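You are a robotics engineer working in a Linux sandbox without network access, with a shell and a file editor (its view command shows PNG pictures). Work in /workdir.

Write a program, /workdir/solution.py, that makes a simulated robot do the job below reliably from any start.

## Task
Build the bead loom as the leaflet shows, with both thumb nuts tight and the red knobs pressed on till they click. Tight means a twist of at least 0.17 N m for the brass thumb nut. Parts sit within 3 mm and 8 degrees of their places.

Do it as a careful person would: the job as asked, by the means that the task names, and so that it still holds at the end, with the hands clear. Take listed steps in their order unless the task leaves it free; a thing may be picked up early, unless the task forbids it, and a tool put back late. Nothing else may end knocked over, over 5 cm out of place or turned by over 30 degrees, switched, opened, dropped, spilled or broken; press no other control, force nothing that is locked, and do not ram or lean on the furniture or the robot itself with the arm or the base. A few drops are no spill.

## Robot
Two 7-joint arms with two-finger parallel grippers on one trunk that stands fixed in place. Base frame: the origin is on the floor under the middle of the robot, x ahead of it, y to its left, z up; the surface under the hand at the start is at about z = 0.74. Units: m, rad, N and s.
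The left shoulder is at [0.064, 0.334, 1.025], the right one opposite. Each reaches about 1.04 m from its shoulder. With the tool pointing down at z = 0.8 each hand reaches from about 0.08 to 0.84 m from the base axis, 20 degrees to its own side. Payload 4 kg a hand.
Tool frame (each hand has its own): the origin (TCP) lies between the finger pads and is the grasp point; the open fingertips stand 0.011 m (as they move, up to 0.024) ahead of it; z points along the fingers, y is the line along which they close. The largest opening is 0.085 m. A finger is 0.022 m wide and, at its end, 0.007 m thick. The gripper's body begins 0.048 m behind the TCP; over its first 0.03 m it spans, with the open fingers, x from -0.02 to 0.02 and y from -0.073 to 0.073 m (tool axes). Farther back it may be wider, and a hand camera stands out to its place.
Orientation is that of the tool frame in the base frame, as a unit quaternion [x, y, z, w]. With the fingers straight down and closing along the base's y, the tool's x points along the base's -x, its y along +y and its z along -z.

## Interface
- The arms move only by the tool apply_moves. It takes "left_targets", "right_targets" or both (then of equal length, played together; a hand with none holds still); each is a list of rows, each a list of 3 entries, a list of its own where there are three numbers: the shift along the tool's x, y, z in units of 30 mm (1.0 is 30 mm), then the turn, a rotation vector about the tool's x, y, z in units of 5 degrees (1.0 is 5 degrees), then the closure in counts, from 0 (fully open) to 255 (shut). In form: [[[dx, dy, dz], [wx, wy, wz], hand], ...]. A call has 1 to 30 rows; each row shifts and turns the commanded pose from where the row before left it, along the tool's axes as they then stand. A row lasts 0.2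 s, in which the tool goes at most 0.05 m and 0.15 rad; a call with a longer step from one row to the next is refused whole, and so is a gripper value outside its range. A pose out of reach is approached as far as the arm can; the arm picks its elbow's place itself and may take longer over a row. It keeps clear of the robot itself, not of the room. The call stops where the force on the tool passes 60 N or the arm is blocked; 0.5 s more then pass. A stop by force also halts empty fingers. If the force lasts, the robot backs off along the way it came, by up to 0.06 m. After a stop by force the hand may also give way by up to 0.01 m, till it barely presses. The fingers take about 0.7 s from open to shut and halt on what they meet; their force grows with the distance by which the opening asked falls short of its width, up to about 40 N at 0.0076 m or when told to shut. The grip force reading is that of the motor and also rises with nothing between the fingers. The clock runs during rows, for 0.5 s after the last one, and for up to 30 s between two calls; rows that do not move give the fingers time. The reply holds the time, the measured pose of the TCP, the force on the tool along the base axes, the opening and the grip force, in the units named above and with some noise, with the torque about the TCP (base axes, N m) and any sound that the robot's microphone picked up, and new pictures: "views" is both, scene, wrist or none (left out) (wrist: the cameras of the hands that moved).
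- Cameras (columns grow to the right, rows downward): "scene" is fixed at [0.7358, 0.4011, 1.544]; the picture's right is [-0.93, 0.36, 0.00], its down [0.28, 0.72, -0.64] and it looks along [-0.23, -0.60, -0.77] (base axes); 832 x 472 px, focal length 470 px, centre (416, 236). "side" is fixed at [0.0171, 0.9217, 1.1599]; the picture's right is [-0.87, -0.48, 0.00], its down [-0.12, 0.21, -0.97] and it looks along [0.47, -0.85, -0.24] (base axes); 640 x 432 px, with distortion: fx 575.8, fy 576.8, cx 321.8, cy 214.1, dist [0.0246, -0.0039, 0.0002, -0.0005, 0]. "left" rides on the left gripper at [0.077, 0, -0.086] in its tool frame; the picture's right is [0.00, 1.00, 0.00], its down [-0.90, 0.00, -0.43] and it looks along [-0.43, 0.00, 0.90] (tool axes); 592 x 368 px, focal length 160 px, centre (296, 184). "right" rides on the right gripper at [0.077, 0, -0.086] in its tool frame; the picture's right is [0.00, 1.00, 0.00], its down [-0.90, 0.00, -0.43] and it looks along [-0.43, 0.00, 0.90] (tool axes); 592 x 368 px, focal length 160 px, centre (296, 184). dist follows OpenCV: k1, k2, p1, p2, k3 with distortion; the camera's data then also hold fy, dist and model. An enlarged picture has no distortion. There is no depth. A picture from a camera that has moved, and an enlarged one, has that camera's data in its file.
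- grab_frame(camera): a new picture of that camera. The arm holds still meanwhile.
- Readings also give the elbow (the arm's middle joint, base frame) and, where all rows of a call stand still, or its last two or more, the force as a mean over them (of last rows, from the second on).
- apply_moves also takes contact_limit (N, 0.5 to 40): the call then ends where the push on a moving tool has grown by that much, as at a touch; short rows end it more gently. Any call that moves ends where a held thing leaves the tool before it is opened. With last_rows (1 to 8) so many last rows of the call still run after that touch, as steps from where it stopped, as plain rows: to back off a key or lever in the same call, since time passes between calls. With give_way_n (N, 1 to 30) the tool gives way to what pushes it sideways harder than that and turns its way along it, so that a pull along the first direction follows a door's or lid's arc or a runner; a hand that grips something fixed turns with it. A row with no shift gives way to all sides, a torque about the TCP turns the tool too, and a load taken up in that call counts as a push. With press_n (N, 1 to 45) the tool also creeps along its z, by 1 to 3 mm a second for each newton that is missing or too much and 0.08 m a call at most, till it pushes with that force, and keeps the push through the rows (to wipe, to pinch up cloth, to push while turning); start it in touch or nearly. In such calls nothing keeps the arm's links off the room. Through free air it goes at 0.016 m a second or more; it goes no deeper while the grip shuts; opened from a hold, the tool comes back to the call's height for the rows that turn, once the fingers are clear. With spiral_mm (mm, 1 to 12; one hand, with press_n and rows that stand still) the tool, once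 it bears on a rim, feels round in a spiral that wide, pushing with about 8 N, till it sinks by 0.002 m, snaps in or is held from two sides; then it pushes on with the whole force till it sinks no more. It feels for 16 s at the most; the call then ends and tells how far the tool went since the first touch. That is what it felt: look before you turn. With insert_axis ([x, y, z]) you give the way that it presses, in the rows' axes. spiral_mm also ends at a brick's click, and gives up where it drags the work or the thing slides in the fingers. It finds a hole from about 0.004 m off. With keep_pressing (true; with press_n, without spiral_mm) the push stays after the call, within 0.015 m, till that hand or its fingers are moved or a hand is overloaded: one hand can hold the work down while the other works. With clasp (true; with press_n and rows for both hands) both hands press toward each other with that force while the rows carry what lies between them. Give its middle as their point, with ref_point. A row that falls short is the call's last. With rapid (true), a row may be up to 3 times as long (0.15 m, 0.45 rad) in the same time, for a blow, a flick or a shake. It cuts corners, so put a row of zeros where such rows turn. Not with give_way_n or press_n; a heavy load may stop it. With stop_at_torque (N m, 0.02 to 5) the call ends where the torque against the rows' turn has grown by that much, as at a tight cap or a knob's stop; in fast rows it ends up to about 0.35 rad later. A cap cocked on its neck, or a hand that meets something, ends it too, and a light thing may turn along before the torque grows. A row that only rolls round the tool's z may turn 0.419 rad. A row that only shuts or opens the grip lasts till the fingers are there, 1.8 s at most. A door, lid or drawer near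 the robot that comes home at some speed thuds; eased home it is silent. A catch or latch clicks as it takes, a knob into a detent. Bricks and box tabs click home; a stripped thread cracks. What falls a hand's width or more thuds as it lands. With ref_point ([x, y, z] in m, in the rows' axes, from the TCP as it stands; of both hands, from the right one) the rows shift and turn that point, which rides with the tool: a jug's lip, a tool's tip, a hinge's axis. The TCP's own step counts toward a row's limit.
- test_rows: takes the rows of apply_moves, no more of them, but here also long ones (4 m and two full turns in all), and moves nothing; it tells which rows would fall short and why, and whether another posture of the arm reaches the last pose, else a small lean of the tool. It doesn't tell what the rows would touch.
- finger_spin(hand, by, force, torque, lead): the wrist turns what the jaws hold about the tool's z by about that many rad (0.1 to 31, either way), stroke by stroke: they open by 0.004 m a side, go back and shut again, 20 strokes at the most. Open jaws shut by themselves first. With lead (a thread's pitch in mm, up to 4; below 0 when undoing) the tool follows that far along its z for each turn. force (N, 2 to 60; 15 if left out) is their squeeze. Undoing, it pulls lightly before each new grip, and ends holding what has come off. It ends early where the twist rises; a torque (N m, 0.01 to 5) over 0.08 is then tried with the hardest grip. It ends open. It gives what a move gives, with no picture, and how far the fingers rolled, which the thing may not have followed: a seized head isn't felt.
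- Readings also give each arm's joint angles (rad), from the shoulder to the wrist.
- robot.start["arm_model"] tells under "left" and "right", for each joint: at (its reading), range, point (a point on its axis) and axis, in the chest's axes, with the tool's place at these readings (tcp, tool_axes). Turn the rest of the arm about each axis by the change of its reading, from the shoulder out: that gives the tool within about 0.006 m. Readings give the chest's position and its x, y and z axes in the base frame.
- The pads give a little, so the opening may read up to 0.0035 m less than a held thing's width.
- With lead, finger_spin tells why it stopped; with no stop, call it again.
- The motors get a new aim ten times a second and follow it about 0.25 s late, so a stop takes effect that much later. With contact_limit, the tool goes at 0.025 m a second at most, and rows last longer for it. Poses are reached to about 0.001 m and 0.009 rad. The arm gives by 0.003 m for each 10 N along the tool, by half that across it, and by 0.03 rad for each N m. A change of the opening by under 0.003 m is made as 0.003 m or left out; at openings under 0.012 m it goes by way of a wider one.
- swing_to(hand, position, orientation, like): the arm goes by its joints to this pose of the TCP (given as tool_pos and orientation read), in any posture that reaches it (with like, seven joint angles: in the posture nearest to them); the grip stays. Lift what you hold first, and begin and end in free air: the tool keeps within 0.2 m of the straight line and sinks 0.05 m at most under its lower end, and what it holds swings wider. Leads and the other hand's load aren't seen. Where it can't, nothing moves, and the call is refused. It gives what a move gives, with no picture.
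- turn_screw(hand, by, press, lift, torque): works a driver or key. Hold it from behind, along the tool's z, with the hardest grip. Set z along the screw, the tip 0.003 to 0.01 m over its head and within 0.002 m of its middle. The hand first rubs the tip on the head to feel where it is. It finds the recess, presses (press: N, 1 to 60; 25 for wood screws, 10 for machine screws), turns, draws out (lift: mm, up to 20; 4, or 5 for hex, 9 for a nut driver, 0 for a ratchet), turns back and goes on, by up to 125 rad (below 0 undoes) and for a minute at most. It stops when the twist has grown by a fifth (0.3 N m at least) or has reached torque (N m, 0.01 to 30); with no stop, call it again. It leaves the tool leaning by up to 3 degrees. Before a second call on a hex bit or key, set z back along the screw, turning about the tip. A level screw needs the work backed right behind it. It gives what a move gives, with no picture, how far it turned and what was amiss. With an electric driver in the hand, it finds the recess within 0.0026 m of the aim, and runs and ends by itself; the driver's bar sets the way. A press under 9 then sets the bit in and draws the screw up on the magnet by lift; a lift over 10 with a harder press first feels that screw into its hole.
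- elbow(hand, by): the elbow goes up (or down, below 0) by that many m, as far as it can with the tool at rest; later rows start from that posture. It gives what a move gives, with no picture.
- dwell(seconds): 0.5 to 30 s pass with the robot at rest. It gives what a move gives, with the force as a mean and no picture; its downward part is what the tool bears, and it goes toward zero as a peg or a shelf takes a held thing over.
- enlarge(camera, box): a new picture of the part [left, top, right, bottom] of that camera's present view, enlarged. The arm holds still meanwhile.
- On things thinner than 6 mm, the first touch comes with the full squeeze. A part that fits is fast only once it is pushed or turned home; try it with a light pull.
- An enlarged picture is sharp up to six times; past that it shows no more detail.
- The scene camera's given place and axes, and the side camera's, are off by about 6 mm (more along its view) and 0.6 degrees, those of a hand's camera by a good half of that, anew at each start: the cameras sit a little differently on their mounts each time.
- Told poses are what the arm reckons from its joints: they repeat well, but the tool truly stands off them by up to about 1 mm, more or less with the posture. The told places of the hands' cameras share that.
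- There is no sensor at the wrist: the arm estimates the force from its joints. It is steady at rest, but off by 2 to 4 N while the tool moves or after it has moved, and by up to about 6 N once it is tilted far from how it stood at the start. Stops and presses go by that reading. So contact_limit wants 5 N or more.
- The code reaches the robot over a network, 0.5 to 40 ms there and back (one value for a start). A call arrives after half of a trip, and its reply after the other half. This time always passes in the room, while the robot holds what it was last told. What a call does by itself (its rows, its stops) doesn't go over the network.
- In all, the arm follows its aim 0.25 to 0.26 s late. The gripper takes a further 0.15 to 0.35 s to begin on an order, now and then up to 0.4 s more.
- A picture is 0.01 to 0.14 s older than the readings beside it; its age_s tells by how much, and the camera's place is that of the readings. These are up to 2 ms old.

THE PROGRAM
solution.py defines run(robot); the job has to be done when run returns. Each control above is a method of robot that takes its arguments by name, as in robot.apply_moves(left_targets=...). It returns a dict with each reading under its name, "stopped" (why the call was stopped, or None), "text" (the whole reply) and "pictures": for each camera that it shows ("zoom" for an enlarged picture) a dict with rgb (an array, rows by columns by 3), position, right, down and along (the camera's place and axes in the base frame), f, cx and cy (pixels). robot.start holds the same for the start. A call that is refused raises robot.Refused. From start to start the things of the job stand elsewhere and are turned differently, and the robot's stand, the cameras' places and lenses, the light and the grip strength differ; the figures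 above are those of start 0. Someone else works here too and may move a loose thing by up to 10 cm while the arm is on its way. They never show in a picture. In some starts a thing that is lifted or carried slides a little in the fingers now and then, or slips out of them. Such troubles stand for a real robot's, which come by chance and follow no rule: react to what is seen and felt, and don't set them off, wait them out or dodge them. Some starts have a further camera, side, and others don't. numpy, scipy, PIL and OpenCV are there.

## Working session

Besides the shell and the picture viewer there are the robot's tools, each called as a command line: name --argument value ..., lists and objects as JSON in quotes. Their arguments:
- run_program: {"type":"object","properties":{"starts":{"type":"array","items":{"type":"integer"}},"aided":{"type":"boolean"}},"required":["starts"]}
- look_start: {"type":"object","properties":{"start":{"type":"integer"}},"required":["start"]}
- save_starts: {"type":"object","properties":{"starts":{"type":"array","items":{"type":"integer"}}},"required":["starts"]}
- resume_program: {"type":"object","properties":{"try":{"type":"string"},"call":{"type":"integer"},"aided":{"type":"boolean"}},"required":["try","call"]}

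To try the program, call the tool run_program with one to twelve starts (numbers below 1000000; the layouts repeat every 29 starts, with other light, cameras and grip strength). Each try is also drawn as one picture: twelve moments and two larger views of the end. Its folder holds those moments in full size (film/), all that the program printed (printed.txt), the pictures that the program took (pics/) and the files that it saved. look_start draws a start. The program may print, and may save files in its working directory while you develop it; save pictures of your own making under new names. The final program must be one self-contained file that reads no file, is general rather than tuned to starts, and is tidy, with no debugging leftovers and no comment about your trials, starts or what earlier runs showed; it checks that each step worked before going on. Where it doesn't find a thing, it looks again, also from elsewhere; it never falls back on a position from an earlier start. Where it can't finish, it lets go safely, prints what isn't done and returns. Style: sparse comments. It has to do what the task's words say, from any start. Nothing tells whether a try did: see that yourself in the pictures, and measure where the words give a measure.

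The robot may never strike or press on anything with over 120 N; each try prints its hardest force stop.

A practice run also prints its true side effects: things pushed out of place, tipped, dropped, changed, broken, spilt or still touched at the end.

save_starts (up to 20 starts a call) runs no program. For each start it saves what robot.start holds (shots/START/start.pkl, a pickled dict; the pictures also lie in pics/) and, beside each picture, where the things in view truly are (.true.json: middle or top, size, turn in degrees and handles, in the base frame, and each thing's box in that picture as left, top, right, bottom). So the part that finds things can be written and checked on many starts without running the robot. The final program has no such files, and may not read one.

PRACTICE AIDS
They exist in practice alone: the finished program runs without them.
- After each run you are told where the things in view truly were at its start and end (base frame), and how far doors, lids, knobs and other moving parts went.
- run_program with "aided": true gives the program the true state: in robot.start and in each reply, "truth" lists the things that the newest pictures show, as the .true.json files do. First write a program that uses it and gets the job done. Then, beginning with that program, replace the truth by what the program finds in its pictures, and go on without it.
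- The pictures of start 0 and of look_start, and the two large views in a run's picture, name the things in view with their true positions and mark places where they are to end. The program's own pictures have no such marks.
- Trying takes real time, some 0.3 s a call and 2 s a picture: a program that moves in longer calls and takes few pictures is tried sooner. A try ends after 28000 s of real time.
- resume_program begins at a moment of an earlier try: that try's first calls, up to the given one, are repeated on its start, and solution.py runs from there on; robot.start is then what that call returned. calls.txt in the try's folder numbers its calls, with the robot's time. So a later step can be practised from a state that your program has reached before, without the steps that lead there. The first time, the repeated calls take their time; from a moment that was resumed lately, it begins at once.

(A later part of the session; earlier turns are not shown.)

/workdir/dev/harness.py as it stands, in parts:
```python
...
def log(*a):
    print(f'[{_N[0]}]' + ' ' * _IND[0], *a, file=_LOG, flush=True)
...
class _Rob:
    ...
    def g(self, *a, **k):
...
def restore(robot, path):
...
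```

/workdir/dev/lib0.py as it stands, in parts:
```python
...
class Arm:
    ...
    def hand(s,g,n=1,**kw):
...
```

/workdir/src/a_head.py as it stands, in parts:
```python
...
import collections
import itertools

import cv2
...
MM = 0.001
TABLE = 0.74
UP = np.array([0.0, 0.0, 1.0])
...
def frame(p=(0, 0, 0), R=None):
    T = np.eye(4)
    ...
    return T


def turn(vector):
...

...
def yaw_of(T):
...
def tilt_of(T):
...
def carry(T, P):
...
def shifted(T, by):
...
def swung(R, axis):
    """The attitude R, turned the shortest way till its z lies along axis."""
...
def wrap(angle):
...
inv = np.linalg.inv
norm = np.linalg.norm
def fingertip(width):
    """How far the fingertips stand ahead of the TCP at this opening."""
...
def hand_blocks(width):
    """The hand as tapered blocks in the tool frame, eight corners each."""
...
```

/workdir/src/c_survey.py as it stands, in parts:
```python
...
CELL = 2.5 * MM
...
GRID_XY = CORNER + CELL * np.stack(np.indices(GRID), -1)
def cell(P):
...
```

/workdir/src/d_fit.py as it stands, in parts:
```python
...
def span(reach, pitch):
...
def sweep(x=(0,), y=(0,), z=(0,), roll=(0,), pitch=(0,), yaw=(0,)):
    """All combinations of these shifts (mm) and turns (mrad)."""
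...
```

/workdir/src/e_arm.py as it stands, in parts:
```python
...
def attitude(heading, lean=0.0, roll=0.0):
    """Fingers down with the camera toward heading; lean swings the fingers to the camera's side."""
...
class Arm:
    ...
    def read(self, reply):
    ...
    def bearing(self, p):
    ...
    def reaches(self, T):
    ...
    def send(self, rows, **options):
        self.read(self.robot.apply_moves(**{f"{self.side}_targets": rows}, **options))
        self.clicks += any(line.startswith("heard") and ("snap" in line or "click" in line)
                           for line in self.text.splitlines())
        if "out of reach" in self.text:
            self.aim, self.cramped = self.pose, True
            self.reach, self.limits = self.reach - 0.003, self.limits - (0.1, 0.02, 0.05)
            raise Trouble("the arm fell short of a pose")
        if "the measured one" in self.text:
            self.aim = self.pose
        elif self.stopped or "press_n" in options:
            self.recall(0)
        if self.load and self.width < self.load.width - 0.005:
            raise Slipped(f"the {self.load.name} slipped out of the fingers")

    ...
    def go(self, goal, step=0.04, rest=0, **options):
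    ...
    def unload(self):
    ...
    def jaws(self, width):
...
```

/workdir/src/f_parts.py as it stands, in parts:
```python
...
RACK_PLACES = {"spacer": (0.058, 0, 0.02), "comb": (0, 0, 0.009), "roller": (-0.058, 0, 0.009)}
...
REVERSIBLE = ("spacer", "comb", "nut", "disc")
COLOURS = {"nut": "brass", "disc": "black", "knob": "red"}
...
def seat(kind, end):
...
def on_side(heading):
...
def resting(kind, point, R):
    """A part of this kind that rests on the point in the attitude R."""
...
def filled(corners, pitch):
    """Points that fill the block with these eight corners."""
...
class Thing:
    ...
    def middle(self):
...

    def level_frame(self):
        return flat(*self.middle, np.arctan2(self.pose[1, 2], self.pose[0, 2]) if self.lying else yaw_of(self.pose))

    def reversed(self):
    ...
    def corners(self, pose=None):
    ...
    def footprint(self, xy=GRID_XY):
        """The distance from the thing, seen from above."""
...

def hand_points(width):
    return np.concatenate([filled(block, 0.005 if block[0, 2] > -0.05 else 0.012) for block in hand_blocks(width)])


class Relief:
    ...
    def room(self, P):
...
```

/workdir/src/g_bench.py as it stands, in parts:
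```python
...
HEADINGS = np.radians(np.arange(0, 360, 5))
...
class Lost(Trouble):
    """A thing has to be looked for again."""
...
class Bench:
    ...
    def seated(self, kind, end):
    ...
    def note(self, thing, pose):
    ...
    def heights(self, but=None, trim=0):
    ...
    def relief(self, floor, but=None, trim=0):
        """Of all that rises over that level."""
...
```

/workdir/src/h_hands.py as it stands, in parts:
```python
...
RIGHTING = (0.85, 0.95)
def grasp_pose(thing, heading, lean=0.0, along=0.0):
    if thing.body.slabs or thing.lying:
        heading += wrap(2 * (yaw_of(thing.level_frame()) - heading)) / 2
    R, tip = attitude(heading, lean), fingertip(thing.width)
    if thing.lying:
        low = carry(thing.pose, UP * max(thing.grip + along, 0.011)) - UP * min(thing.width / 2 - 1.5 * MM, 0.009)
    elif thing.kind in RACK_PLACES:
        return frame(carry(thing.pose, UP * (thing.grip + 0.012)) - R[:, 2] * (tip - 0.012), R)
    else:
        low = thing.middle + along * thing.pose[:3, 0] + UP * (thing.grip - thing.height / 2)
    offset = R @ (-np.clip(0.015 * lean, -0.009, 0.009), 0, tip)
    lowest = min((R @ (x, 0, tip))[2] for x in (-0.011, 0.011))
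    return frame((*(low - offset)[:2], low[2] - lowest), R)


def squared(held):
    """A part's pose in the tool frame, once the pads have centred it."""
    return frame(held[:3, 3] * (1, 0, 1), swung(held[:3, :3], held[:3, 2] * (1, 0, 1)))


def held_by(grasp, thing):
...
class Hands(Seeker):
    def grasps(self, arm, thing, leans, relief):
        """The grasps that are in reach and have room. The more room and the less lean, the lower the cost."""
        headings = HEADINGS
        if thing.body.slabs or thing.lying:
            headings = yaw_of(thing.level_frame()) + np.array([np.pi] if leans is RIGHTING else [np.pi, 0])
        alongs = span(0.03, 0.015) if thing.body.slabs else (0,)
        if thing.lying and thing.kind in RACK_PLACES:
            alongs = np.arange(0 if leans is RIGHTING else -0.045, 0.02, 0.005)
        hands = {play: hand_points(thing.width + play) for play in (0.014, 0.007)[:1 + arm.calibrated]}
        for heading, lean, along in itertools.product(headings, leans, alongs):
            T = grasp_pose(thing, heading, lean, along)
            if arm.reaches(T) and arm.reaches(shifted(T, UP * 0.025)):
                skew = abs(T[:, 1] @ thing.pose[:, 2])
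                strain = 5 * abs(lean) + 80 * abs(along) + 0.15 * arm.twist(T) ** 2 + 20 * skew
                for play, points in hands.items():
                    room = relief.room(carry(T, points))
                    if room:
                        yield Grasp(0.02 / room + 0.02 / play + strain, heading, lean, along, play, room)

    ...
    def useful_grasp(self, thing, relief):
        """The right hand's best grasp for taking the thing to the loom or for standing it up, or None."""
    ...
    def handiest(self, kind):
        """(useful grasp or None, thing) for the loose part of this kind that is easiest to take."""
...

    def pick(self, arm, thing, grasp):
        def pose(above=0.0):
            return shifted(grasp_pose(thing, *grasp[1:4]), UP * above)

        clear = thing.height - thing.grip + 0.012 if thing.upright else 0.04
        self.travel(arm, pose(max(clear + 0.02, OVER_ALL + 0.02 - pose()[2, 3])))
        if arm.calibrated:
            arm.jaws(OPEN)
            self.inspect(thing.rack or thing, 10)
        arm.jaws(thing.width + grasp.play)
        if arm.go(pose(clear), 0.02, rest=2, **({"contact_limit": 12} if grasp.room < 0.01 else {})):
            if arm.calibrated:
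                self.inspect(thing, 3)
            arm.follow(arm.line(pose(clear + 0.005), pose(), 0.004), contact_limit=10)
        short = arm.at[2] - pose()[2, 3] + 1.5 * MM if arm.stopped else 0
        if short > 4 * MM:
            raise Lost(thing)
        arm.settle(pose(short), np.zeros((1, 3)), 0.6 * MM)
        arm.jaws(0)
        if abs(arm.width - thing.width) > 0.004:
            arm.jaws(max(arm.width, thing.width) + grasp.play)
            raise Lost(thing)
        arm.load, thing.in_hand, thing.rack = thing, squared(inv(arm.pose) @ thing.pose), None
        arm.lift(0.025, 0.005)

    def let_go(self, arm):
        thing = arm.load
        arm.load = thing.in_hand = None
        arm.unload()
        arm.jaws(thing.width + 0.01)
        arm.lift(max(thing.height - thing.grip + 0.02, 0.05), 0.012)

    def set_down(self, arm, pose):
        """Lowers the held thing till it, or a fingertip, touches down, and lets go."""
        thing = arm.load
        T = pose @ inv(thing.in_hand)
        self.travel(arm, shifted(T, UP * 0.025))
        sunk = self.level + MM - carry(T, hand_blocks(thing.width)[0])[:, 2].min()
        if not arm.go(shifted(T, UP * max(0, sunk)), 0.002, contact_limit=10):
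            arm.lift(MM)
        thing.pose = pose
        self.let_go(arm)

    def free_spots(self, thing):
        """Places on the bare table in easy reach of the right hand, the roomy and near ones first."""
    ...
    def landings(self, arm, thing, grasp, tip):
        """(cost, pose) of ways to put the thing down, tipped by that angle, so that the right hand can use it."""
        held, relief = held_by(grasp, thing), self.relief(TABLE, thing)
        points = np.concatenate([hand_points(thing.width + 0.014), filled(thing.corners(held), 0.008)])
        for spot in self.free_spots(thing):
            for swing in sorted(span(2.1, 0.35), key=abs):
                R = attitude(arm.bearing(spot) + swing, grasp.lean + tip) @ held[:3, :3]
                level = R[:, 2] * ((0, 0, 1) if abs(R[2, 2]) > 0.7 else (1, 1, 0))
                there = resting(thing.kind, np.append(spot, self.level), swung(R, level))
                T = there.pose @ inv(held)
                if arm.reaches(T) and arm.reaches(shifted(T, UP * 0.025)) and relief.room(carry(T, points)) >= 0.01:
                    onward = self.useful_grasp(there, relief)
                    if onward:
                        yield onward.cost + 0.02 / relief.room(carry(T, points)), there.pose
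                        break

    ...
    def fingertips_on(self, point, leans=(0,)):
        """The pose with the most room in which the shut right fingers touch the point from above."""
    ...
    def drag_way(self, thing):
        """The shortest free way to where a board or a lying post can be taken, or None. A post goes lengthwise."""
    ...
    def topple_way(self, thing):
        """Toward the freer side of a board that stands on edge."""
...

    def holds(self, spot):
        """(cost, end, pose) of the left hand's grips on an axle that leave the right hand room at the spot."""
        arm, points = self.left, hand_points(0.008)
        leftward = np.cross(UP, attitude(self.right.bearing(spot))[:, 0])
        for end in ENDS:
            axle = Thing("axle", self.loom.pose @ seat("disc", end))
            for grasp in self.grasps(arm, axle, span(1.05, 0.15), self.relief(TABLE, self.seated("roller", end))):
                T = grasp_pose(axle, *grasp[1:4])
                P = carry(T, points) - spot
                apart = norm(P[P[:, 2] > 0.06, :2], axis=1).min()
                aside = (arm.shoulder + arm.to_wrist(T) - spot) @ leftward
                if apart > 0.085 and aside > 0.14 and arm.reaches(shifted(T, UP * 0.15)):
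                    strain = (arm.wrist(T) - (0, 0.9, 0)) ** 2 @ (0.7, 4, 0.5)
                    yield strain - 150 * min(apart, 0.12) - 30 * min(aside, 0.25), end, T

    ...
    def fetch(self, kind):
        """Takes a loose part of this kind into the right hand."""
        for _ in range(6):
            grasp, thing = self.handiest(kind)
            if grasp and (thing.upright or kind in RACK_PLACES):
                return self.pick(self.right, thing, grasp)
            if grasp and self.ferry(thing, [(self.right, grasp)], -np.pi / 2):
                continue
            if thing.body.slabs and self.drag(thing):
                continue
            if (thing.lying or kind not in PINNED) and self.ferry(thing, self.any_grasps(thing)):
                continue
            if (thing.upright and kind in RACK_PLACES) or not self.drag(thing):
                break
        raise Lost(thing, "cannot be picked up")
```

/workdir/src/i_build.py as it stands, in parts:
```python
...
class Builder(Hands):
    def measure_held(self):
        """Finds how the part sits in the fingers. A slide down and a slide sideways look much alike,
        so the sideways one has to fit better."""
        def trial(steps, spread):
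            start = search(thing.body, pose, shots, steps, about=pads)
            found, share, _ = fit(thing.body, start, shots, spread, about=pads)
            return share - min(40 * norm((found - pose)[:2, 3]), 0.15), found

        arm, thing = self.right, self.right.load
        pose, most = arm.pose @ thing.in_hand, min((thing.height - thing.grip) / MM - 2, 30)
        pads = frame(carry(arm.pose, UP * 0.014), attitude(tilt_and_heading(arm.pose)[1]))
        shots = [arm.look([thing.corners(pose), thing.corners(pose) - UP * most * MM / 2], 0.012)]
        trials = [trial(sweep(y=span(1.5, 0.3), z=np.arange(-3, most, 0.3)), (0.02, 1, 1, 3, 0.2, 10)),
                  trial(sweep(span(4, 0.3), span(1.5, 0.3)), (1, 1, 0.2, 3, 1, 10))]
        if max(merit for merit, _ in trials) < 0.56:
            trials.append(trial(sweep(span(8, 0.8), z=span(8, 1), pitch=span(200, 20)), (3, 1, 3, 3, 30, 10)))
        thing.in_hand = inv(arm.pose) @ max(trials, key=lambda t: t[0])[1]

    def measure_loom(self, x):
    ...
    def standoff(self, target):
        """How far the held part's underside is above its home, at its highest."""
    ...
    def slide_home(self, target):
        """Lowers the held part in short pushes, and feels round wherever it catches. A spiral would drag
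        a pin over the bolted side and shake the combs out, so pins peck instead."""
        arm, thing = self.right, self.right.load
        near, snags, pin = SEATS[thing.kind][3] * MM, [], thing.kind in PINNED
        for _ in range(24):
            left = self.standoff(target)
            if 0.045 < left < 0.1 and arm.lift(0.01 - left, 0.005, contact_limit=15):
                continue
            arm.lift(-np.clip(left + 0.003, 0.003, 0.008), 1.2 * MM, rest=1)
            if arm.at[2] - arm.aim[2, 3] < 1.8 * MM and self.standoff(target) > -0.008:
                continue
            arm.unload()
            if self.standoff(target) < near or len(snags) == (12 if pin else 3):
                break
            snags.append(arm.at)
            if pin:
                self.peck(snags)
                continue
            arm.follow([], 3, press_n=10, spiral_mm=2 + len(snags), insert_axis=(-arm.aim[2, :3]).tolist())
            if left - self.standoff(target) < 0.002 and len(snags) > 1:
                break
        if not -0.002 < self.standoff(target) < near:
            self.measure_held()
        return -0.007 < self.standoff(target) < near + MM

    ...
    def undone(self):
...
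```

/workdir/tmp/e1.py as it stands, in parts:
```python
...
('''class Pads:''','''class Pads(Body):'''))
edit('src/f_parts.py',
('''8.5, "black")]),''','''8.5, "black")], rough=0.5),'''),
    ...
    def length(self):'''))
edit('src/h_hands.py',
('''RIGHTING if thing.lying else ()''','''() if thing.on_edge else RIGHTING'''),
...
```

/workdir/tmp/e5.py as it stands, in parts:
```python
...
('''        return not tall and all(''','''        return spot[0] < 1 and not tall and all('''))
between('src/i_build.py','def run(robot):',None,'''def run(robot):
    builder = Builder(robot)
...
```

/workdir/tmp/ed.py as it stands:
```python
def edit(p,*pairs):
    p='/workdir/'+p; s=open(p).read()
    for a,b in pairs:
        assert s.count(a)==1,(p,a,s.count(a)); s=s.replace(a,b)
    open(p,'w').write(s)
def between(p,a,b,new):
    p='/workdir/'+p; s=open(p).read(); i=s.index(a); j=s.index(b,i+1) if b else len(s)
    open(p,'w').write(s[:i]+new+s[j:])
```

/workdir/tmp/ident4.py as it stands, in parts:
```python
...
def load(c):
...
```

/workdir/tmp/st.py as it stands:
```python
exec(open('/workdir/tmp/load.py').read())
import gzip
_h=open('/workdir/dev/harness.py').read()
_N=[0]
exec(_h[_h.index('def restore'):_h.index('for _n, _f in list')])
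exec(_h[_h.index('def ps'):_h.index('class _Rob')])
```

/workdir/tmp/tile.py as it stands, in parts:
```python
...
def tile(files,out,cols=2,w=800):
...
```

```bash
cd /workdir; ls runs/*/fits.pkl | tr '\n' ' '; sed -i "s#for run in sorted(.*#for run in [f[:-9] for f in sorted(glob.glob('runs/05[14]*/fits.pkl')+glob.glob('runs/046*/fits.pkl'))][int(sys.argv[1])::2]:#" tmp/held5.py
cat > tmp/held6.py <<'E'
import pickle,numpy as np,collections
np.set_printoptions(suppress=True,precision=1,linewidth=200)
O=sum((pickle.load(open(f'/workdir/tmp/held5_{i}.pkl','rb')) for i in (0,1)),[])
for k in 'spacer comb roller plain nut disc knob'.split():
    m=np.array([(o[3],o[6]-o[3]) for o in O if o[2]==k]); print(k,len(m),np.percentile(m[:,0],(0,2,10,50)).round(2).tolist(),np.percentile(m[:,1],(50,90,98,100)).round(2).tolist())
for o in O:
    if o[6]-o[3]>.11 or o[3]<.56 or abs(o[4][2])>6 or o[4][2]<-2: print(o[0],o[1],o[2],'%.2f'%o[3],o[4],o[5],'| %.2f'%o[6],o[7],o[8])
E
export OMP_NUM_THREADS=1; time (python3 tmp/held5.py 0 & python3 tmp/held5.py 1; wait); python3 tmp/held6.py
```

```text
runs/019_start0/fits.pkl runs/019_start4/fits.pkl runs/020_start0/fits.pkl runs/021_start0/fits.pkl runs/022_start0/fits.pkl runs/023_start1/fits.pkl runs/023_start10/fits.pkl runs/023_start2/fits.pkl runs/023_start22/fits.pkl runs/023_start28/fits.pkl runs/023_start3/fits.pkl runs/023_start5/fits.pkl runs/023_start7/fits.pkl runs/023_start8/fits.pkl runs/023_start9/fits.pkl runs/024_start7/fits.pkl runs/025_start1/fits.pkl runs/025_start2/fits.pkl runs/025_start28/fits.pkl runs/025_start5/fits.pkl runs/025_start7/fits.pkl runs/025_start8/fits.pkl runs/026_start28/fits.pkl runs/027_start28/fits.pkl runs/028_start28/fits.pkl runs/028_start9/fits.pkl runs/029_start28/fits.pkl runs/030_start10/fits.pkl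 runs/030_start17/fits.pkl runs/030_start18/fits.pkl runs/030_start19/fits.pkl runs/030_start20/fits.pkl runs/030_start21/fits.pkl runs/030_start23/fits.pkl runs/030_start27/fits.pkl runs/030_start4/fits.pkl runs/030_start7/fits.pkl runs/030_start9/fits.pkl runs/031_start4/fits.pkl runs/032_start4/fits.pkl runs/033_start4/fits.pkl runs/034_start4/fits.pkl runs/035_start4/fits.pkl runs/036_start11/fits.pkl runs/036_start12/fits.pkl runs/036_start13/fits.pkl runs/036_start14/fits.pkl runs/036_start15/fits.pkl runs/036_start16/fits.pkl runs/036_start24/fits.pkl runs/036_start25/fits.pkl runs/036_start3/fits.pkl runs/036_start6/fits.pkl runs/037_start16/fits.pkl runs/038_start16/fits.pkl runs/043_start86/fits.pkl runs/046_start118/fits.pkl runs/046_start119/fits.pkl runs/046_start121/fits.pkl runs/046_start124/fits.pkl runs/049_start116/fits.pkl runs/050_start123/fits.pkl runs/051_start129/fits.pkl runs/051_start130/fits.pkl runs/051_start131/fits.pkl runs/051_start132/fits.pkl runs/051_start135/fits.pkl runs/052_start120/fits.pkl runs/053_start132/fits.pkl runs/054_start136/fits.pkl runs/054_start137/fits.pkl runs/054_start138/fits.pkl runs/054_start139/fits.pkl runs/054_start140/fits.pkl runs/054_start141/fits.pkl runs/054_start142/fits.pkl runs/054_start143/fits.pkl runs/054_start144/fits.pkl runs/054_start154/fits.pkl spacer 76 [0.89, 0.91, 0.94, 0.98] [0.01, 0.02, 0.04, 0.05]
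comb 93 [0.2, 0.28, 0.44, 0.8] [0.03, 0.1, 0.23, 0.69]
roller 74 [0.72, 0.78, 0.83, 0.89] [0.02, 0.04, 0.06, 0.07]
plain 36 [0.78, 0.78, 0.8, 0.85] [0.01, 0.03, 0.05, 0.08]
nut 72 [0.72, 0.77, 0.87, 0.98] [0.01, 0.04, 0.11, 0.28]
disc 70 [0.8, 0.9, 0.97, 0.99] [0.01, 0.02, 0.03, 0.12]
knob 64 [0.73, 0.78, 0.84, 0.93] [0.03, 0.08, 0.15, 0.18]
046_start121 813 knob 0.73 [ 0.   0.  -0.6 -0. ] 55 | 0.91 [  0.6   0.   -0.9 -45.5] 55
051_start129 126 comb 0.74 [ 0.3 -0.2 -0.5  1.9] 169 | 0.85 [ 0.3 -0.2 -0.6  6.3] 169
054_start137 860 knob 0.77 [ 0.6 -0.2 -0.3 -0. ] 53 | 0.94 [  1.3  -0.2  -0.7 -48.3] 53
054_start141 298 nut 0.87 [ 0.  -0.3 -0.5 -0. ] 50 | 1.00 [ 0.3 -0.3 -1.1 12.8] 50
054_start143 211 comb 0.39 [ 0.   0.9 -0.6  0. ] 154 | 0.90 [ -3.1   0.1  13.8 -54.3] 145
054_start143 266 comb 0.20 [-0.  -0.4  4.   0. ] 145 | 0.89 [   2.1   -0.2   -3.1 -219.4] 87
054_start143 276 comb 0.36 [ 0.5 -0.9  0.  -0.7] 81 | 0.45 [ 8.8  0.1 -4.1 48. ] 90
054_start143 288 comb 0.28 [-0.  -0.2 29.7 -0. ] 131 | 0.40 [  4.4  -0.2   3.2 159. ] 85
054_start143 292 comb 0.39 [0.  0.3 1.7 0. ] 132 | 0.38 [   4.4   -0.2    5.2 -183.9] 126
054_start143 298 comb 0.26 [-0.   1.5  5.6 -0. ] 118 | 0.42 [-0.9  0.1  5.1 -1.5] 140
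054_start143 315 comb 0.39 [ 0.1 -0.2 -0.  -0.2] 138 | 0.43 [  4.9  -0.2 -10.6 -93.4] 121
054_start143 319 comb 0.33 [ 0.   0.5 -1.7  0. ] 132 | 0.42 [   5.7   -0.2   -8.6 -180.1] 116
054_start143 325 comb 0.30 [0.  0.6 2.8 0. ] 120 | 0.45 [  1.2   0.4   7.8 -35.5] 132
054_start143 338 comb 0.38 [ 0.1  0.2  0.  -0.4] 135 | 0.38 [   6.1    0.2   -7.  -155. ] 126
054_start143 459 comb 0.65 [-4.8  0.   0.3 -0. ] 246 | 0.83 [ -1.7   0.1   0.8 -56.3] 244
054_start154 698 disc 0.87 [-0.  -0.   0.8 -0. ] 68 | 0.99 [ -1.9  -0.1   2.  107.1] 70
054_start140 525 nut 0.72 [ 0.6  0.3 -0.8 -0.8] 51 | 1.00 [  0.3   0.2  -0.4 -40.2] 52
054_start142 132 comb 0.65 [ 0.6 -0.1 -0.5  1.8] 172 | 0.77 [ 0.5 -0.1 -0.4  9.1] 175
054_start144 230 roller 0.72 [-0.   0.1 -4.4 -0. ] 179 | 0.78 [-0.4  0.   2.  24. ] 195
real	2m18.774s
user	4m5.134s
sys	0m2.379s
```

```bash
cd /workdir; cat > tmp/e2.py <<'E'
import sys; sys.path.append('/workdir/tmp')
from ed import *
edit('src/i_build.py',
('''        def trial(steps, spread):''','''        def trial(steps, spread, doubt=0.0):'''),
('''share - min(40 * norm((found - pose)[:2, 3]), 0.15), found''','''share - min(doubt + 40 * norm((found - pose)[:2, 3]), 0.15), found'''),
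('''        so the sideways one has to fit better."""''','''        so the sideways one has to fit better, and so has a swing."""'''),
('''< 0.56:
            trials.append(trial(sweep(span(8, 0.8), z=span(8, 1), pitch=span(200, 20)), (3, 1, 3, 3, 30, 10)))
''','''< 0.7:
            trials += [trial(sweep(span(8, 0.8), z=z + span(4, 1), pitch=span(200, 20)), (3, 1, 3, 3, 30, 10), 0.15)
                       for z in np.arange(-4, most, 8)]
'''),
('''            if self.standoff(target) < near or len(snags) == (12 if pin else 3):
''','''            if pin and self.standoff(target) > near and len(snags) % 3 == 0:
                self.measure_held()
            askew = tilt_of(arm.pose @ thing.in_hand) > 0.08
            if self.standoff(target) < near or askew or len(snags) == (12 if pin else 3):
'''))
E
python3 tmp/e2.py
cat > tmp/dry.py <<'E'
"""dry-run fetch for random resting poses"""
exec(open('/workdir/tmp/st.py').read())
def extend(b):
    s=b.scenery; s[s>.265]=0
    slope=ndimage.binary_opening(s>.1,np.ones((1,16)))&(s<.13)
    for back,h in enumerate(np.linspace(.1,.27,40)): s=np.maximum(s,np.roll(slope,back,0)*np.float32(h))
    b.scenery=s
class Dry(Builder):
    def pick(s,arm,t,g): s.log.append(f'{arm.side[0]}{g.lean:.1f}')
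    def set_down(s,arm,pose): s.t.pose=pose
    def find(s,t,shift=0):
        if t.kind in REVERSIBLE and t.pose[2,2]<-.5: t.pose=t.reversed().pose
    def drag(s,t):
        way=s.topple_way(t) if t.on_edge else s.drag_way(t)
        if way is None: s.log.append('nodrag'); return False
        top=np.mean(sorted(t.corners(),key=lambda c:c[2])[4:],0)
        s.fingertips_on(top,(0,) if t.lying else np.arange(0,.7,.1))
        s.log.append('drag'); t.pose=shifted(t.pose,way); return True
    def loose(s,k): return [s.t] if k==s.t.kind else Builder.loose(s,k)
def dry(b,t):
    b.__class__=Dry; b.log=[]; b.t=t; t0=time.time()
    try: b.fetch(t.kind); ok='ok'
    except Trouble as e: ok='FAIL '+str(e)
    return ok,' '.join(b.log),round(time.time()-t0)
E
cat > tmp/d154b.py <<'E'
exec(open('/workdir/tmp/dry.py').read())
ims=[]
for run,st,kind in (('054_start154','0719_step','disc'),('054_start154','0765_take_in','disc'),('054_start144','0913_find','knob'),('054_start144','1077_take_in','knob'),('054_start144','1215_take_in','knob')):
    b=restore(None,f'/workdir/runs/{run}/state_{st}.pkl'); extend(b)
    t=max(b.loose(kind),key=lambda t:t.middle[0]); t.lost=False
    H=b.heights(t); im=cv2.applyColorMap((np.sqrt(H/0.27).clip(0,1)*255).astype(np.uint8),cv2.COLORMAP_JET); im[H==0]=255
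    im[t.footprint()<0]=0
    ims.append(cv2.resize(im[200:370][::-1,::-1],None,fx=2,fy=2,interpolation=0))
    print(run,t.middle,t.pose[2,2],dry(b,t))
cv2.imwrite('tmp/o.jpg',np.vstack([ims[1],ims[4]]))
E
python3 tmp/d154b.py
```

```text
054_start154 [ 0.855 -0.48   0.745] 1.0000000000000002 ('ok', 'r0.6 r0.0', 5)
054_start154 [ 0.948 -0.45   0.744] 0.999999999990165 ('FAIL the fingertips have no room', '', 5)
054_start144 [ 0.843 -0.457  0.751] -0.9999999980242649 ('FAIL the knob cannot be picked up', 'r0.3 r-0.0 r-0.0 r-0.0 r-0.0 r-0.0', 29)
054_start144 [ 0.907 -0.479  0.751] -0.999999999895063 ('FAIL the knob cannot be picked up', 'r0.8 r-0.0 r-0.0 r-0.0 r-0.0 r-0.0', 29)
054_start144 [ 0.909 -0.406  0.75 ] -0.9999999999665333 ('FAIL the knob cannot be picked up', 'r0.9 r-0.0 r-0.0 r-0.0 r-0.0 r-0.0', 28)
```

View /workdir/tmp/o.jpg

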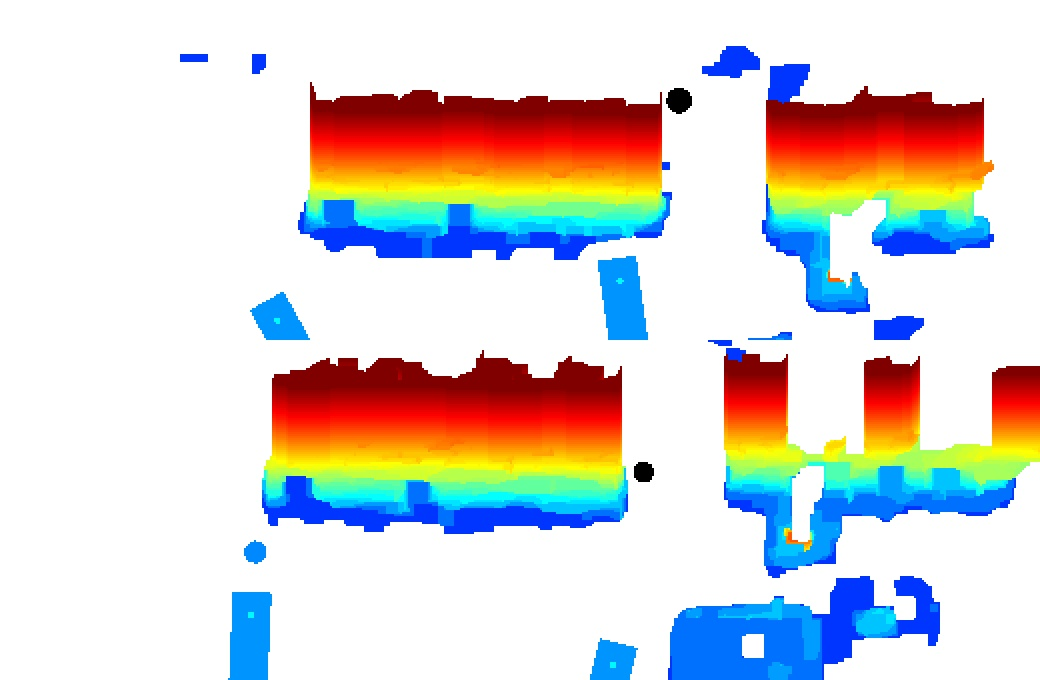

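```bash
cd /workdir; cat > tmp/d144.py <<'E'
exec(open('/workdir/tmp/dry.py').read())
b=restore(None,f'/workdir/runs/054_start144/state_0913_find.pkl'); extend(b)
t=max(b.loose('knob'),key=lambda t:t.middle[0]); t.lost=False
print(dry(b,t),t.middle,t.pose)
g,_=b.handiest('knob'); print(g, held_by(g,t))
print(list(itertools.islice(b.landings(b.right,t,g,-np.pi/2),2)))
held=held_by(g,t); arm=b.right; relief=b.relief(TABLE,t); sp=b.free_spots(t); print(len(sp))
for spot in sp[:30:6]:
    o=[]
    for swing in span(2.1,.35):
        R=attitude(arm.bearing(spot)+swing,g.lean-np.pi/2)@held[:3,:3]
        there=resting('knob',np.append(spot,b.level),swung(R,R[:,2]*(1,1,0))); T=there.pose@inv(held)
        points=np.concatenate([hand_points(t.width+.014),filled(t.corners(held),.008)])
        o.append('%d%d%d'%(arm.reaches(T),relief.room(carry(T,points))>=.01,b.useful_grasp(there,relief) is not None))
    print(spot,o)
E
python3 tmp/d144.py; grep -l 'knob.*\[-*0\. *-*0\. *-1\.\|knob.*\[ *0\. *-*0\. *-1\.' runs/*/log.txt | tr '\n' ' '; grep -h 'ferry knob.*-1\.' runs/0[34]*/log.txt | head
```

```text
('FAIL the knob cannot be picked up', 'r0.3 r-0.0 r-0.0 r-0.0 r-0.0 r-0.0', 28) [ 0.73 -0.28  0.75] [[ 0.795  0.607  0.     0.73 ]
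 [ 0.607 -0.795  0.    -0.28 ]
 [ 0.     0.    -1.     0.76 ]
 [ 0.     0.     0.     1.   ]]
Grasp(cost=np.float64(6.747366293522451), heading=np.float64(1.3962634015954636), lean=0.85, along=0, play=0.014, room=0.025) [[ 0.486 -0.447 -0.751  0.002]
 [ 0.677  0.736  0.    -0.   ]
 [ 0.553 -0.509  0.66   0.014]
 [ 0.     0.     0.     1.   ]]
[]
108
[ 0.73 -0.28] ['110', '110', '011', '010', '000', '000', '000', '000', '010', '011', '011', '110', '100']
[ 0.69 -0.28] ['110', '110', '110', '000', '010', '010', '010', '010', '010', '011', '101', '100', '100']
[ 0.71 -0.22] ['100', '100', '010', '010', '010', '000', '000', '010', '010', '010', '011', '100', '100']
[ 0.69 -0.18] ['100', '100', '010', '010', '010', '010', '010', '010', '010', '010', '000', '100', '100']
[ 0.67 -0.3 ] ['100', '100', '100', '000', '000', '000', '000', '010', '010', '000', '101', '101', '100']
runs/023_start2/log.txt runs/023_start22/log.txt runs/023_start5/log.txt runs/029_start28/log.txt runs/030_start18/log.txt runs/030_start4/log.txt runs/036_start11/log.txt runs/036_start25/log.txt runs/039_start1/log.txt runs/039_start13/log.txt runs/039_start16/log.txt runs/039_start26/log.txt runs/043_start77/log.txt runs/043_start86/log.txt runs/046_start116/log.txt runs/046_start117/log.txt runs/046_start120/log.txt runs/046_start122/log.txt runs/046_start124/log.txt runs/051_start126/log.txt runs/051_start127/log.txt runs/051_start128/log.txt runs/051_start130/log.txt runs/051_start131/log.txt runs/051_start132/log.txt runs/051_start133/log.txt runs/054_start136/log.txt runs/054_start137/log.txt runs/054_start138/log.txt runs/054_start140/log.txt runs/054_start141/log.txt runs/054_start143/log.txt runs/054_start144/log.txt [746]    ferry knob[ 789. -165.  751.][ 0. -0. -1.]  -1.571
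[777]    ferry knob[ 689. -200.  754.][-0.36  0.93 -0.  ]  -1.571
[922]    ferry knob[449. 159. 754.][-0.92  0.4   0.  ]  -1.571
[1105]    ferry knob[465. -66. 855.][ 0. -0. -1.] 
[1136]    ferry knob[611. -58. 751.][ 0. -0. -1.]  -1.571
[1168]    ferry knob[630. -62. 754.][-0.28  0.96  0.  ]  -1.571
[1014]    ferry knob[509.  -0. 754.][-0.45  0.89  0.  ]  -1.571
```

```bash
cd /workdir; cat > tmp/e3.py <<'E'
import sys; sys.path.append('/workdir/tmp')
from ed import *
edit('src/h_hands.py',
('''so that the right hand can use it."""
        held, relief = held_by(grasp, thing), self.relief(TABLE, thing)
''','''so that the right hand can use it.
        At need, tipping alone is progress enough."""
        held, relief, makeshifts = held_by(grasp, thing), self.relief(TABLE, thing), []
'''),
('''there.pose
                        break
''','''there.pose
                        break
                    makeshifts.append((99, there.pose))
        if tip:
            yield from makeshifts
'''))
E
python3 tmp/e3.py; cat > tmp/dry2.py <<'E'
exec(open('/workdir/tmp/dry.py').read())
runs=sorted(glob.glob('runs/054*')+glob.glob('runs/051*')+glob.glob('runs/046*'))
def case(seed):
    rng=np.random.default_rng(seed)
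    while True:
        run=rng.choice(runs); st=rng.choice(sorted(glob.glob(run+'/state_*_step.pkl')+glob.glob(run+'/state_*_prepare.pkl')))
        b=restore(None,str(st))
        if b.undone() and not any(t.lost for t in b.things): break
    extend(b); kind,end=b.undone()[0]; t=b.loose(kind)[rng.integers(len(b.loose(kind)))]; t.rack=None
    a,c=t.middle,(b.loom.pose@seat(kind,end))[:3,3]; H=b.heights(t); p0=t.pose
    while True:
        p=a+(c-a)*np.clip(rng.uniform(-.4,1.3),0,1)+rng.normal(size=3)*(.1 if kind in RACK_PLACES else .04); p[2]=b.level
        k=rng.random()
        R=turn(UP*rng.uniform(0,6.3)) if kind=='plain' or (kind in COLOURS and k<.4) else turn((np.pi,0,0)) if kind=='knob' and k<.7 else on_side(rng.uniform(0,6.3))
        t.pose=resting(kind,p,R).pose
        if p[0]>.25 and not (H[t.footprint()<0]>0).any(): return st,b,t
if __name__=='__main__' and len(sys.argv)>3:
  for seed in range(*map(int,sys.argv[1:4])):
    st,b,t=case(seed); d=f'{seed} {st[5:17]} {t.kind} {(t.middle*1000).round()[:2]} {t.pose[:3,2].round(1)}'
    print(d,*dry(b,t),flush=True)
E
export OMP_NUM_THREADS=1; (timeout 560 python3 tmp/dry2.py 0 400 2 > tmp/dry_0.txt 2>&1 & timeout 560 python3 tmp/dry2.py 1 400 2 > tmp/dry_1.txt 2>&1; wait); cat tmp/dry_?.txt | wc -l; grep -h -v ' ok ' tmp/dry_?.txt
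```

```text
151
14 046_start120 knob [ 431. -299.] [-0.2 -1.   0. ] FAIL the knob cannot be picked up nodrag 4
42 046_start118 disc [645. 107.] [ 0.1 -1.   0. ] FAIL the fingertips have no room  4
84 051_start135 disc [ 828. -428.] [ 0.1 -1.   0. ] FAIL the ratchet disc cannot be picked up nodrag 4
9 051_start128 knob [710.  62.] [ 0.7 -0.8  0. ] FAIL the knob cannot be picked up nodrag 4
17 054_start138 knob [499. -45.] [ 0. -0. -1.] FAIL the fingertips have no room  8
21 051_start127 nut [ 483. -186.] [0.8 0.7 0. ] FAIL the fingertips have no room  4
57 046_start117 disc [633. -57.] [-0.1 -1.   0. ] FAIL the fingertips have no room  4
111 051_start130 comb [547. -74.] [ 1.  -0.2  0. ] FAIL the fingertips have no room  4
131 051_start129 disc [ 410. -214.] [0.7 0.7 0. ] FAIL the fingertips have no room  4
133 046_start117 nut [666.  17.] [-0.9 -0.5  0. ] FAIL the thumb nut cannot be picked up nodrag 4
```

```bash
cd /workdir; cat > tmp/dry3.py <<'E'
seeds=list(map(int,__import__('sys').argv[1:])); __import__('sys').argv[1:]=[]
exec(open('/workdir/tmp/dry2.py').read())
ims=[]
for s in seeds:
    st,b,t=case(s); H=b.heights(t); im=cv2.applyColorMap((np.sqrt(H/0.27).clip(0,1)*255).astype(np.uint8),cv2.COLORMAP_JET)[...,::-1].copy(); im[H==0]=255
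    im[t.footprint()<0]=0; i,j=cell(t.middle); im=np.pad(im,((70,70),(70,70),(0,0)))
    im=cv2.resize(im[i:i+140,j:j+140][::-1,::-1],None,fx=3,fy=3,interpolation=0)
    a=t.pose[:2,2]; cv2.arrowedLine(im,(210,210),(int(210-50*a[1]),int(210-50*a[0])),(255,0,255),2); cv2.putText(im,f'{s} {t.kind}',(5,20),0,.7,(255,0,255),2); im[:2]=im[:,:2]=0
    ims.append(im)
tile(ims,'tmp/o.jpg',5,340)
E
python3 tmp/dry3.py 14 42 84 9 17 21 57 111 131 133
```

```text
(no output)
```

View /workdir/tmp/o.jpg

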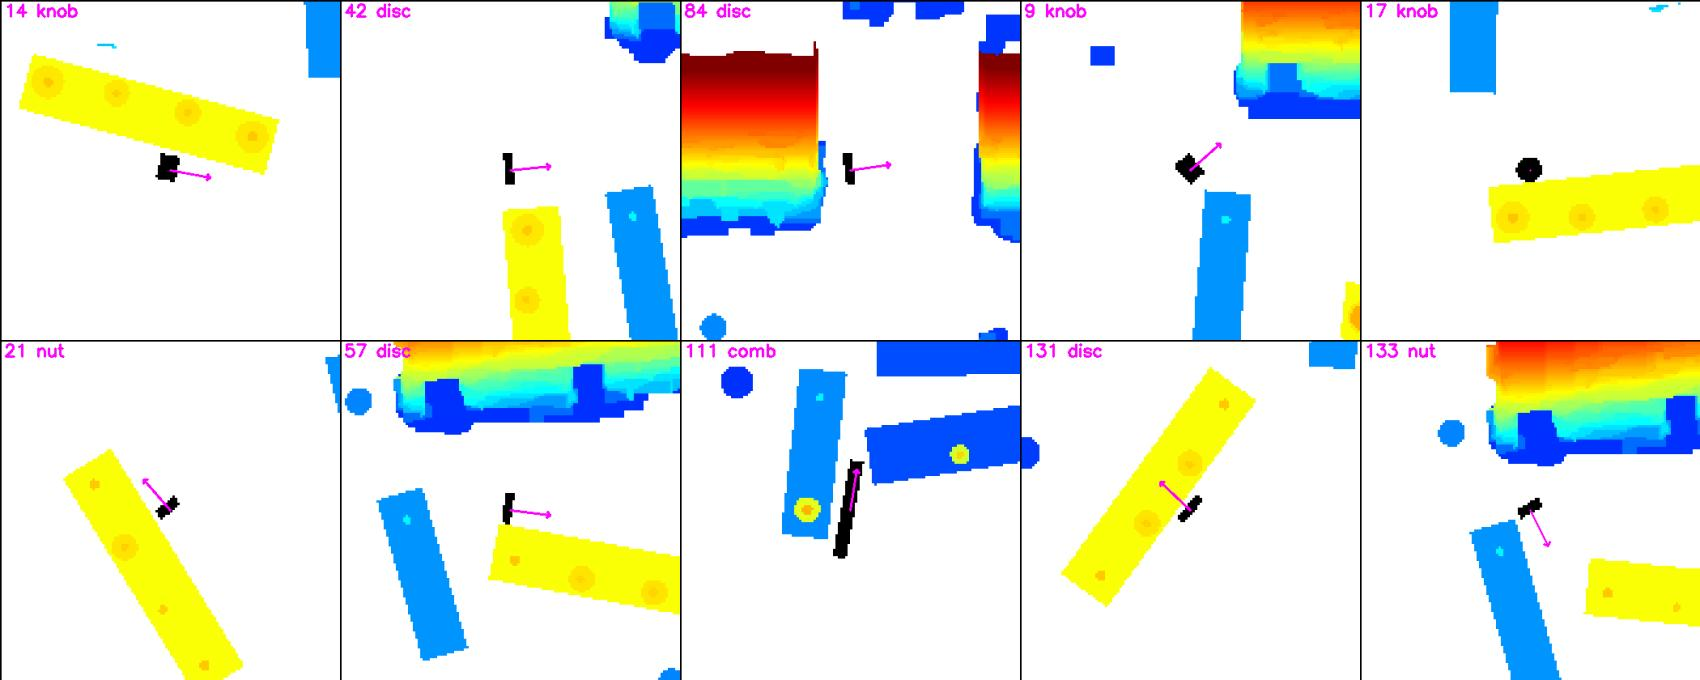

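```bash
cd /workdir; cat > tmp/dry4.py <<'E'
seeds=list(map(int,__import__('sys').argv[1:])); __import__('sys').argv[1:]=[]
exec(open('/workdir/tmp/dry2.py').read())
for s in seeds:
    st,b,t=case(s); rel=b.relief(t.underside,t); face=0; arm=b.right
    if t.lying and t.kind in COLOURS:
        P=hand_points(t.height+.007)
        for h in (np.pi/2,-np.pi/2):
            for l in np.arange(-.7,.95,.1):
                T=frame(t.middle-UP*.004,attitude(yaw_of(t.level_frame())+h,l))@frame((0,0,-fingertip(t.height)))
                face+=arm.reaches(T) and rel.room(carry(T,P))>0
    t0=time.time(); full=b.relief(t.underside); taken=b.heights(t)>.003; P=hand_points(0); res=None
    for L,d in itertools.product((.03,.06,.09,.12),HEADINGS[::4]):
        u=attitude(d)[:,0]
        stages=[Thing(t.kind,shifted(t.pose,k*L*u)) for k in (.35,.7,1)]
        if any(taken[x.footprint()<0].any() for x in stages) or not any(b.grasps(arm,stages[-1],span(.6,.2),rel)): continue
        back=next(k for k in np.arange(0,.1,.002) if t.footprint((t.middle-k*u)[:2])>.018)
        p=t.middle-back*u; p[2]=t.underside+.003
        for l,h in itertools.product(sorted(span(.8,.2),key=abs),HEADINGS[::2]):
            T=frame(p,attitude(h,l))@frame((.011*np.sign(round(l,3)),0,-fingertip(0)))
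            if all(arm.reaches(X) and rel.room(carry(X,P)) for X in (shifted(T,k*u) for k in np.arange(0,L+.01,.015))) and full.room(carry(T,P)): res=(L,round(d,1),round(l,1),round(h,1)); break
        if res: break
    print(s,t.kind,'face',face,'sweep',res and np.array(res),round(time.time()-t0))
E
python3 tmp/dry4.py 14 42 84 9 17 21 57 111 131 133
```

```text
14 knob face 1 sweep None 5
42 disc face 0 sweep None 6
84 disc face 0 sweep None 5
9 knob face 6 sweep [0.06 4.9  0.2  0.5 ] 3
17 knob face 0 sweep None 5
21 nut face 6 sweep None 5
57 disc face 1 sweep None 5
111 comb face 0 sweep None 4
131 disc face 0 sweep None 6
133 nut face 22 sweep [ 0.03  0.7  -0.    1.9 ] 1
```

```bash
cd /workdir; cat > tmp/e4.py <<'E'
import sys; sys.path.append('/workdir/tmp')
from ed import *
edit('src/a_head.py',('import itertools\n','import functools\nimport itertools\n'))
edit('src/f_parts.py',
('def hand_points(width):','@functools.lru_cache\ndef hand_points(width):'),
('''    def level_frame(self):''','''    def thickness(self, hand):
        """Its width between the fingers of a hand in that attitude."""
        return self.height if abs(hand[:3, 1] @ self.pose[:3, 2]) > 0.7 else self.width

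    def level_frame(self):'''))
edit('src/e_arm.py',
('''self.width < self.load.width - 0.005:''','''self.width < min(self.load.width, self.load.height) - 0.004:'''))
edit('src/h_hands.py',
('''wrap(2 * (yaw_of(thing.level_frame()) - heading)) / 2
    R, tip = attitude(heading, lean), fingertip(thing.width)
    if thing.lying:
        low = carry(thing.pose, UP * max(thing.grip + along, 0.011)) - UP * min(thing.width / 2 - 1.5 * MM, 0.009)
''','''wrap(4 * (yaw_of(thing.level_frame()) - heading)) / 4
    R = attitude(heading, lean)
    tip = fingertip(thing.thickness(R))
    if thing.lying:
        along = max(thing.grip + along, 0.011) if thing.thickness(R) == thing.width else thing.height / 2
        low = carry(thing.pose, UP * along) - UP * min(thing.width / 2 - 1.5 * MM, 0.009)
'''),
('''    """A part's pose in the tool frame, once the pads have centred it."""
''','''    """A part's pose in the tool frame, once the pads have centred it."""
    if abs(held[1, 2]) > 0.7:
        return held
'''),
('''            headings = yaw_of(thing.level_frame()) + np.array([np.pi] if leans is RIGHTING else [np.pi, 0])
''','''            quarters = [2] if leans is RIGHTING else [2, 0, 1, 3] if thing.kind in COLOURS else [2, 0]
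            headings = yaw_of(thing.level_frame()) + np.pi / 2 * np.array(quarters)
'''),
('''        hands = {play: hand_points(thing.width + play) for play in (0.014, 0.007)[:1 + arm.calibrated]}
''',''),
('''                for play, points in hands.items():
                    room = relief.room(carry(T, points))
''','''                for play in (0.014, 0.007)[:1 + arm.calibrated]:
                    room = relief.room(carry(T, hand_points(thing.thickness(T) + play)))
'''),
('''    def pick(self, arm, thing, grasp):
''','''    def grip(self, arm, thing, grasp):
'''),
('''        clear = thing.height - thing.grip + 0.012 if thing.upright else 0.04
''','''        clear, width = thing.height - thing.grip + 0.012 if thing.upright else 0.04, thing.thickness(pose())
'''),
('''        arm.jaws(thing.width + grasp.play)''','''        arm.jaws(width + grasp.play)'''),
('''        if abs(arm.width - thing.width) > 0.004:
            arm.jaws(max(arm.width, thing.width) + grasp.play)
            raise Lost(thing)
''','''        if abs(arm.width - width) > 0.004:
            arm.jaws(max(arm.width, width) + grasp.play)
            raise Lost(thing)

    def pick(self, arm, thing, grasp):
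        self.grip(arm, thing, grasp)
'''),
('''        arm.unload()
        arm.jaws(thing.width + 0.01)
''','''        arm.unload()
        arm.jaws(thing.thickness(arm.pose) + 0.01)
'''),
('hand_blocks(thing.width)[0]','hand_blocks(arm.width)[0]'),
('''    def holds(self, spot):''','''    def make_room(self, thing):
        """Slides the loom, by its plain side, away from a part that lies close beside it."""
        def free(way):
            away = norm((board.corners() + way - arm.shoulder)[:, :2], axis=1)
            hits = (taken[board.footprint(GRID_XY - t * way[:2]) < t * 0.01].any() for t in (0.5, 1))
            return 0.28 < away.min() and away.max() < arm.reach and not any(hits)

        arm, board = self.right, self.seated("plain", 0)
        if not (board and 0 < board.footprint(thing.middle[:2]) < 0.06):
            return False
        taken = (self.heights() > 0) & (board.footprint() > CELL)
        ways = list(filter(free, (far * attitude(heading)[:, 0] for far in (0.03, 0.06) for heading in HEADINGS[::6])))
        grasp = min(self.grasps(arm, board, (0,), self.relief(board.underside, board)), default=None)
        if not (ways and grasp):
            return False
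        way = max(ways, key=lambda way: board.footprint((thing.middle - way)[:2]))
        self.grip(arm, board, grasp)
        if not arm.go(shifted(arm.aim, way), 0.004, contact_limit=15):
            raise Lost(board)
        self.note(board, shifted(board.pose, way))
        arm.jaws(board.width + grasp.play)
        return True

    def holds(self, spot):'''),
('''            if (thing.upright and kind in RACK_PLACES) or not self.drag(thing):''','''            if (thing.upright and kind in RACK_PLACES) or not (self.make_room(thing) or self.drag(thing)):'''))
edit('tmp/dry.py',('''    def loose(s,k)''','''    def grip(s,arm,t,g): s.log.append('room'); arm.go=lambda *a,**k: True; arm.jaws=lambda *a: None
    def loose(s,k)'''))
E
python3 tmp/e4.py; for s in 14 42 84 9 17 21 57 111 131 133; do echo $s $((s+1)) 1; done | xargs -P2 -L1 python3 tmp/dry2.py; python3 tmp/d154b.py
```

```text
14 046_start120 knob [ 431. -299.] [-0.2 -1.   0. ] ok l0.9 r0.8 r0.0 7
42 046_start118 disc [645. 107.] [ 0.1 -1.   0. ] ok l-0.3 r0.8 r0.0 7
9 051_start128 knob [710.  62.] [ 0.7 -0.8  0. ] ok r0.2 r0.8 r0.0 6
84 051_start135 disc [ 828. -428.] [ 0.1 -1.   0. ] ok r0.8 r0.8 r0.0 7
21 051_start127 nut [ 483. -186.] [0.8 0.7 0. ] ok room r0.3 r0.8 r0.0 10
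57 046_start117 disc [633. -57.] [-0.1 -1.   0. ] ok r-0.2 r0.8 r0.0 6
17 054_start138 knob [499. -45.] [ 0. -0. -1.] ok room r-0.2 r0.8 r0.8 r0.0 18
111 051_start130 comb [547. -74.] [ 1.  -0.2  0. ] FAIL the fingertips have no room  4
133 046_start117 nut [666.  17.] [-0.9 -0.5  0. ] ok r-0.0 r0.8 r0.0 6
131 051_start129 disc [ 410. -214.] [0.7 0.7 0. ] ok room r0.2 r0.8 r0.0 11
054_start154 [ 0.855 -0.48   0.745] 1.0000000000000002 ('ok', 'r0.6 r0.0', 5)
054_start154 [ 0.948 -0.45   0.744] 0.999999999990165 ('FAIL the fingertips have no room', '', 5)
054_start144 [ 0.843 -0.457  0.751] -0.9999999980242649 ('ok', 'r0.8 r-0.0 r0.8 r0.0', 8)
054_start144 [ 0.907 -0.479  0.751] -0.999999999895063 ('ok', 'r0.8 r-0.0 r0.8 r0.0', 8)
054_start144 [ 0.909 -0.406  0.75 ] -0.9999999999665333 ('ok', 'r0.9 r0.8 r-0.1 r0.8 r0.0', 11)
```

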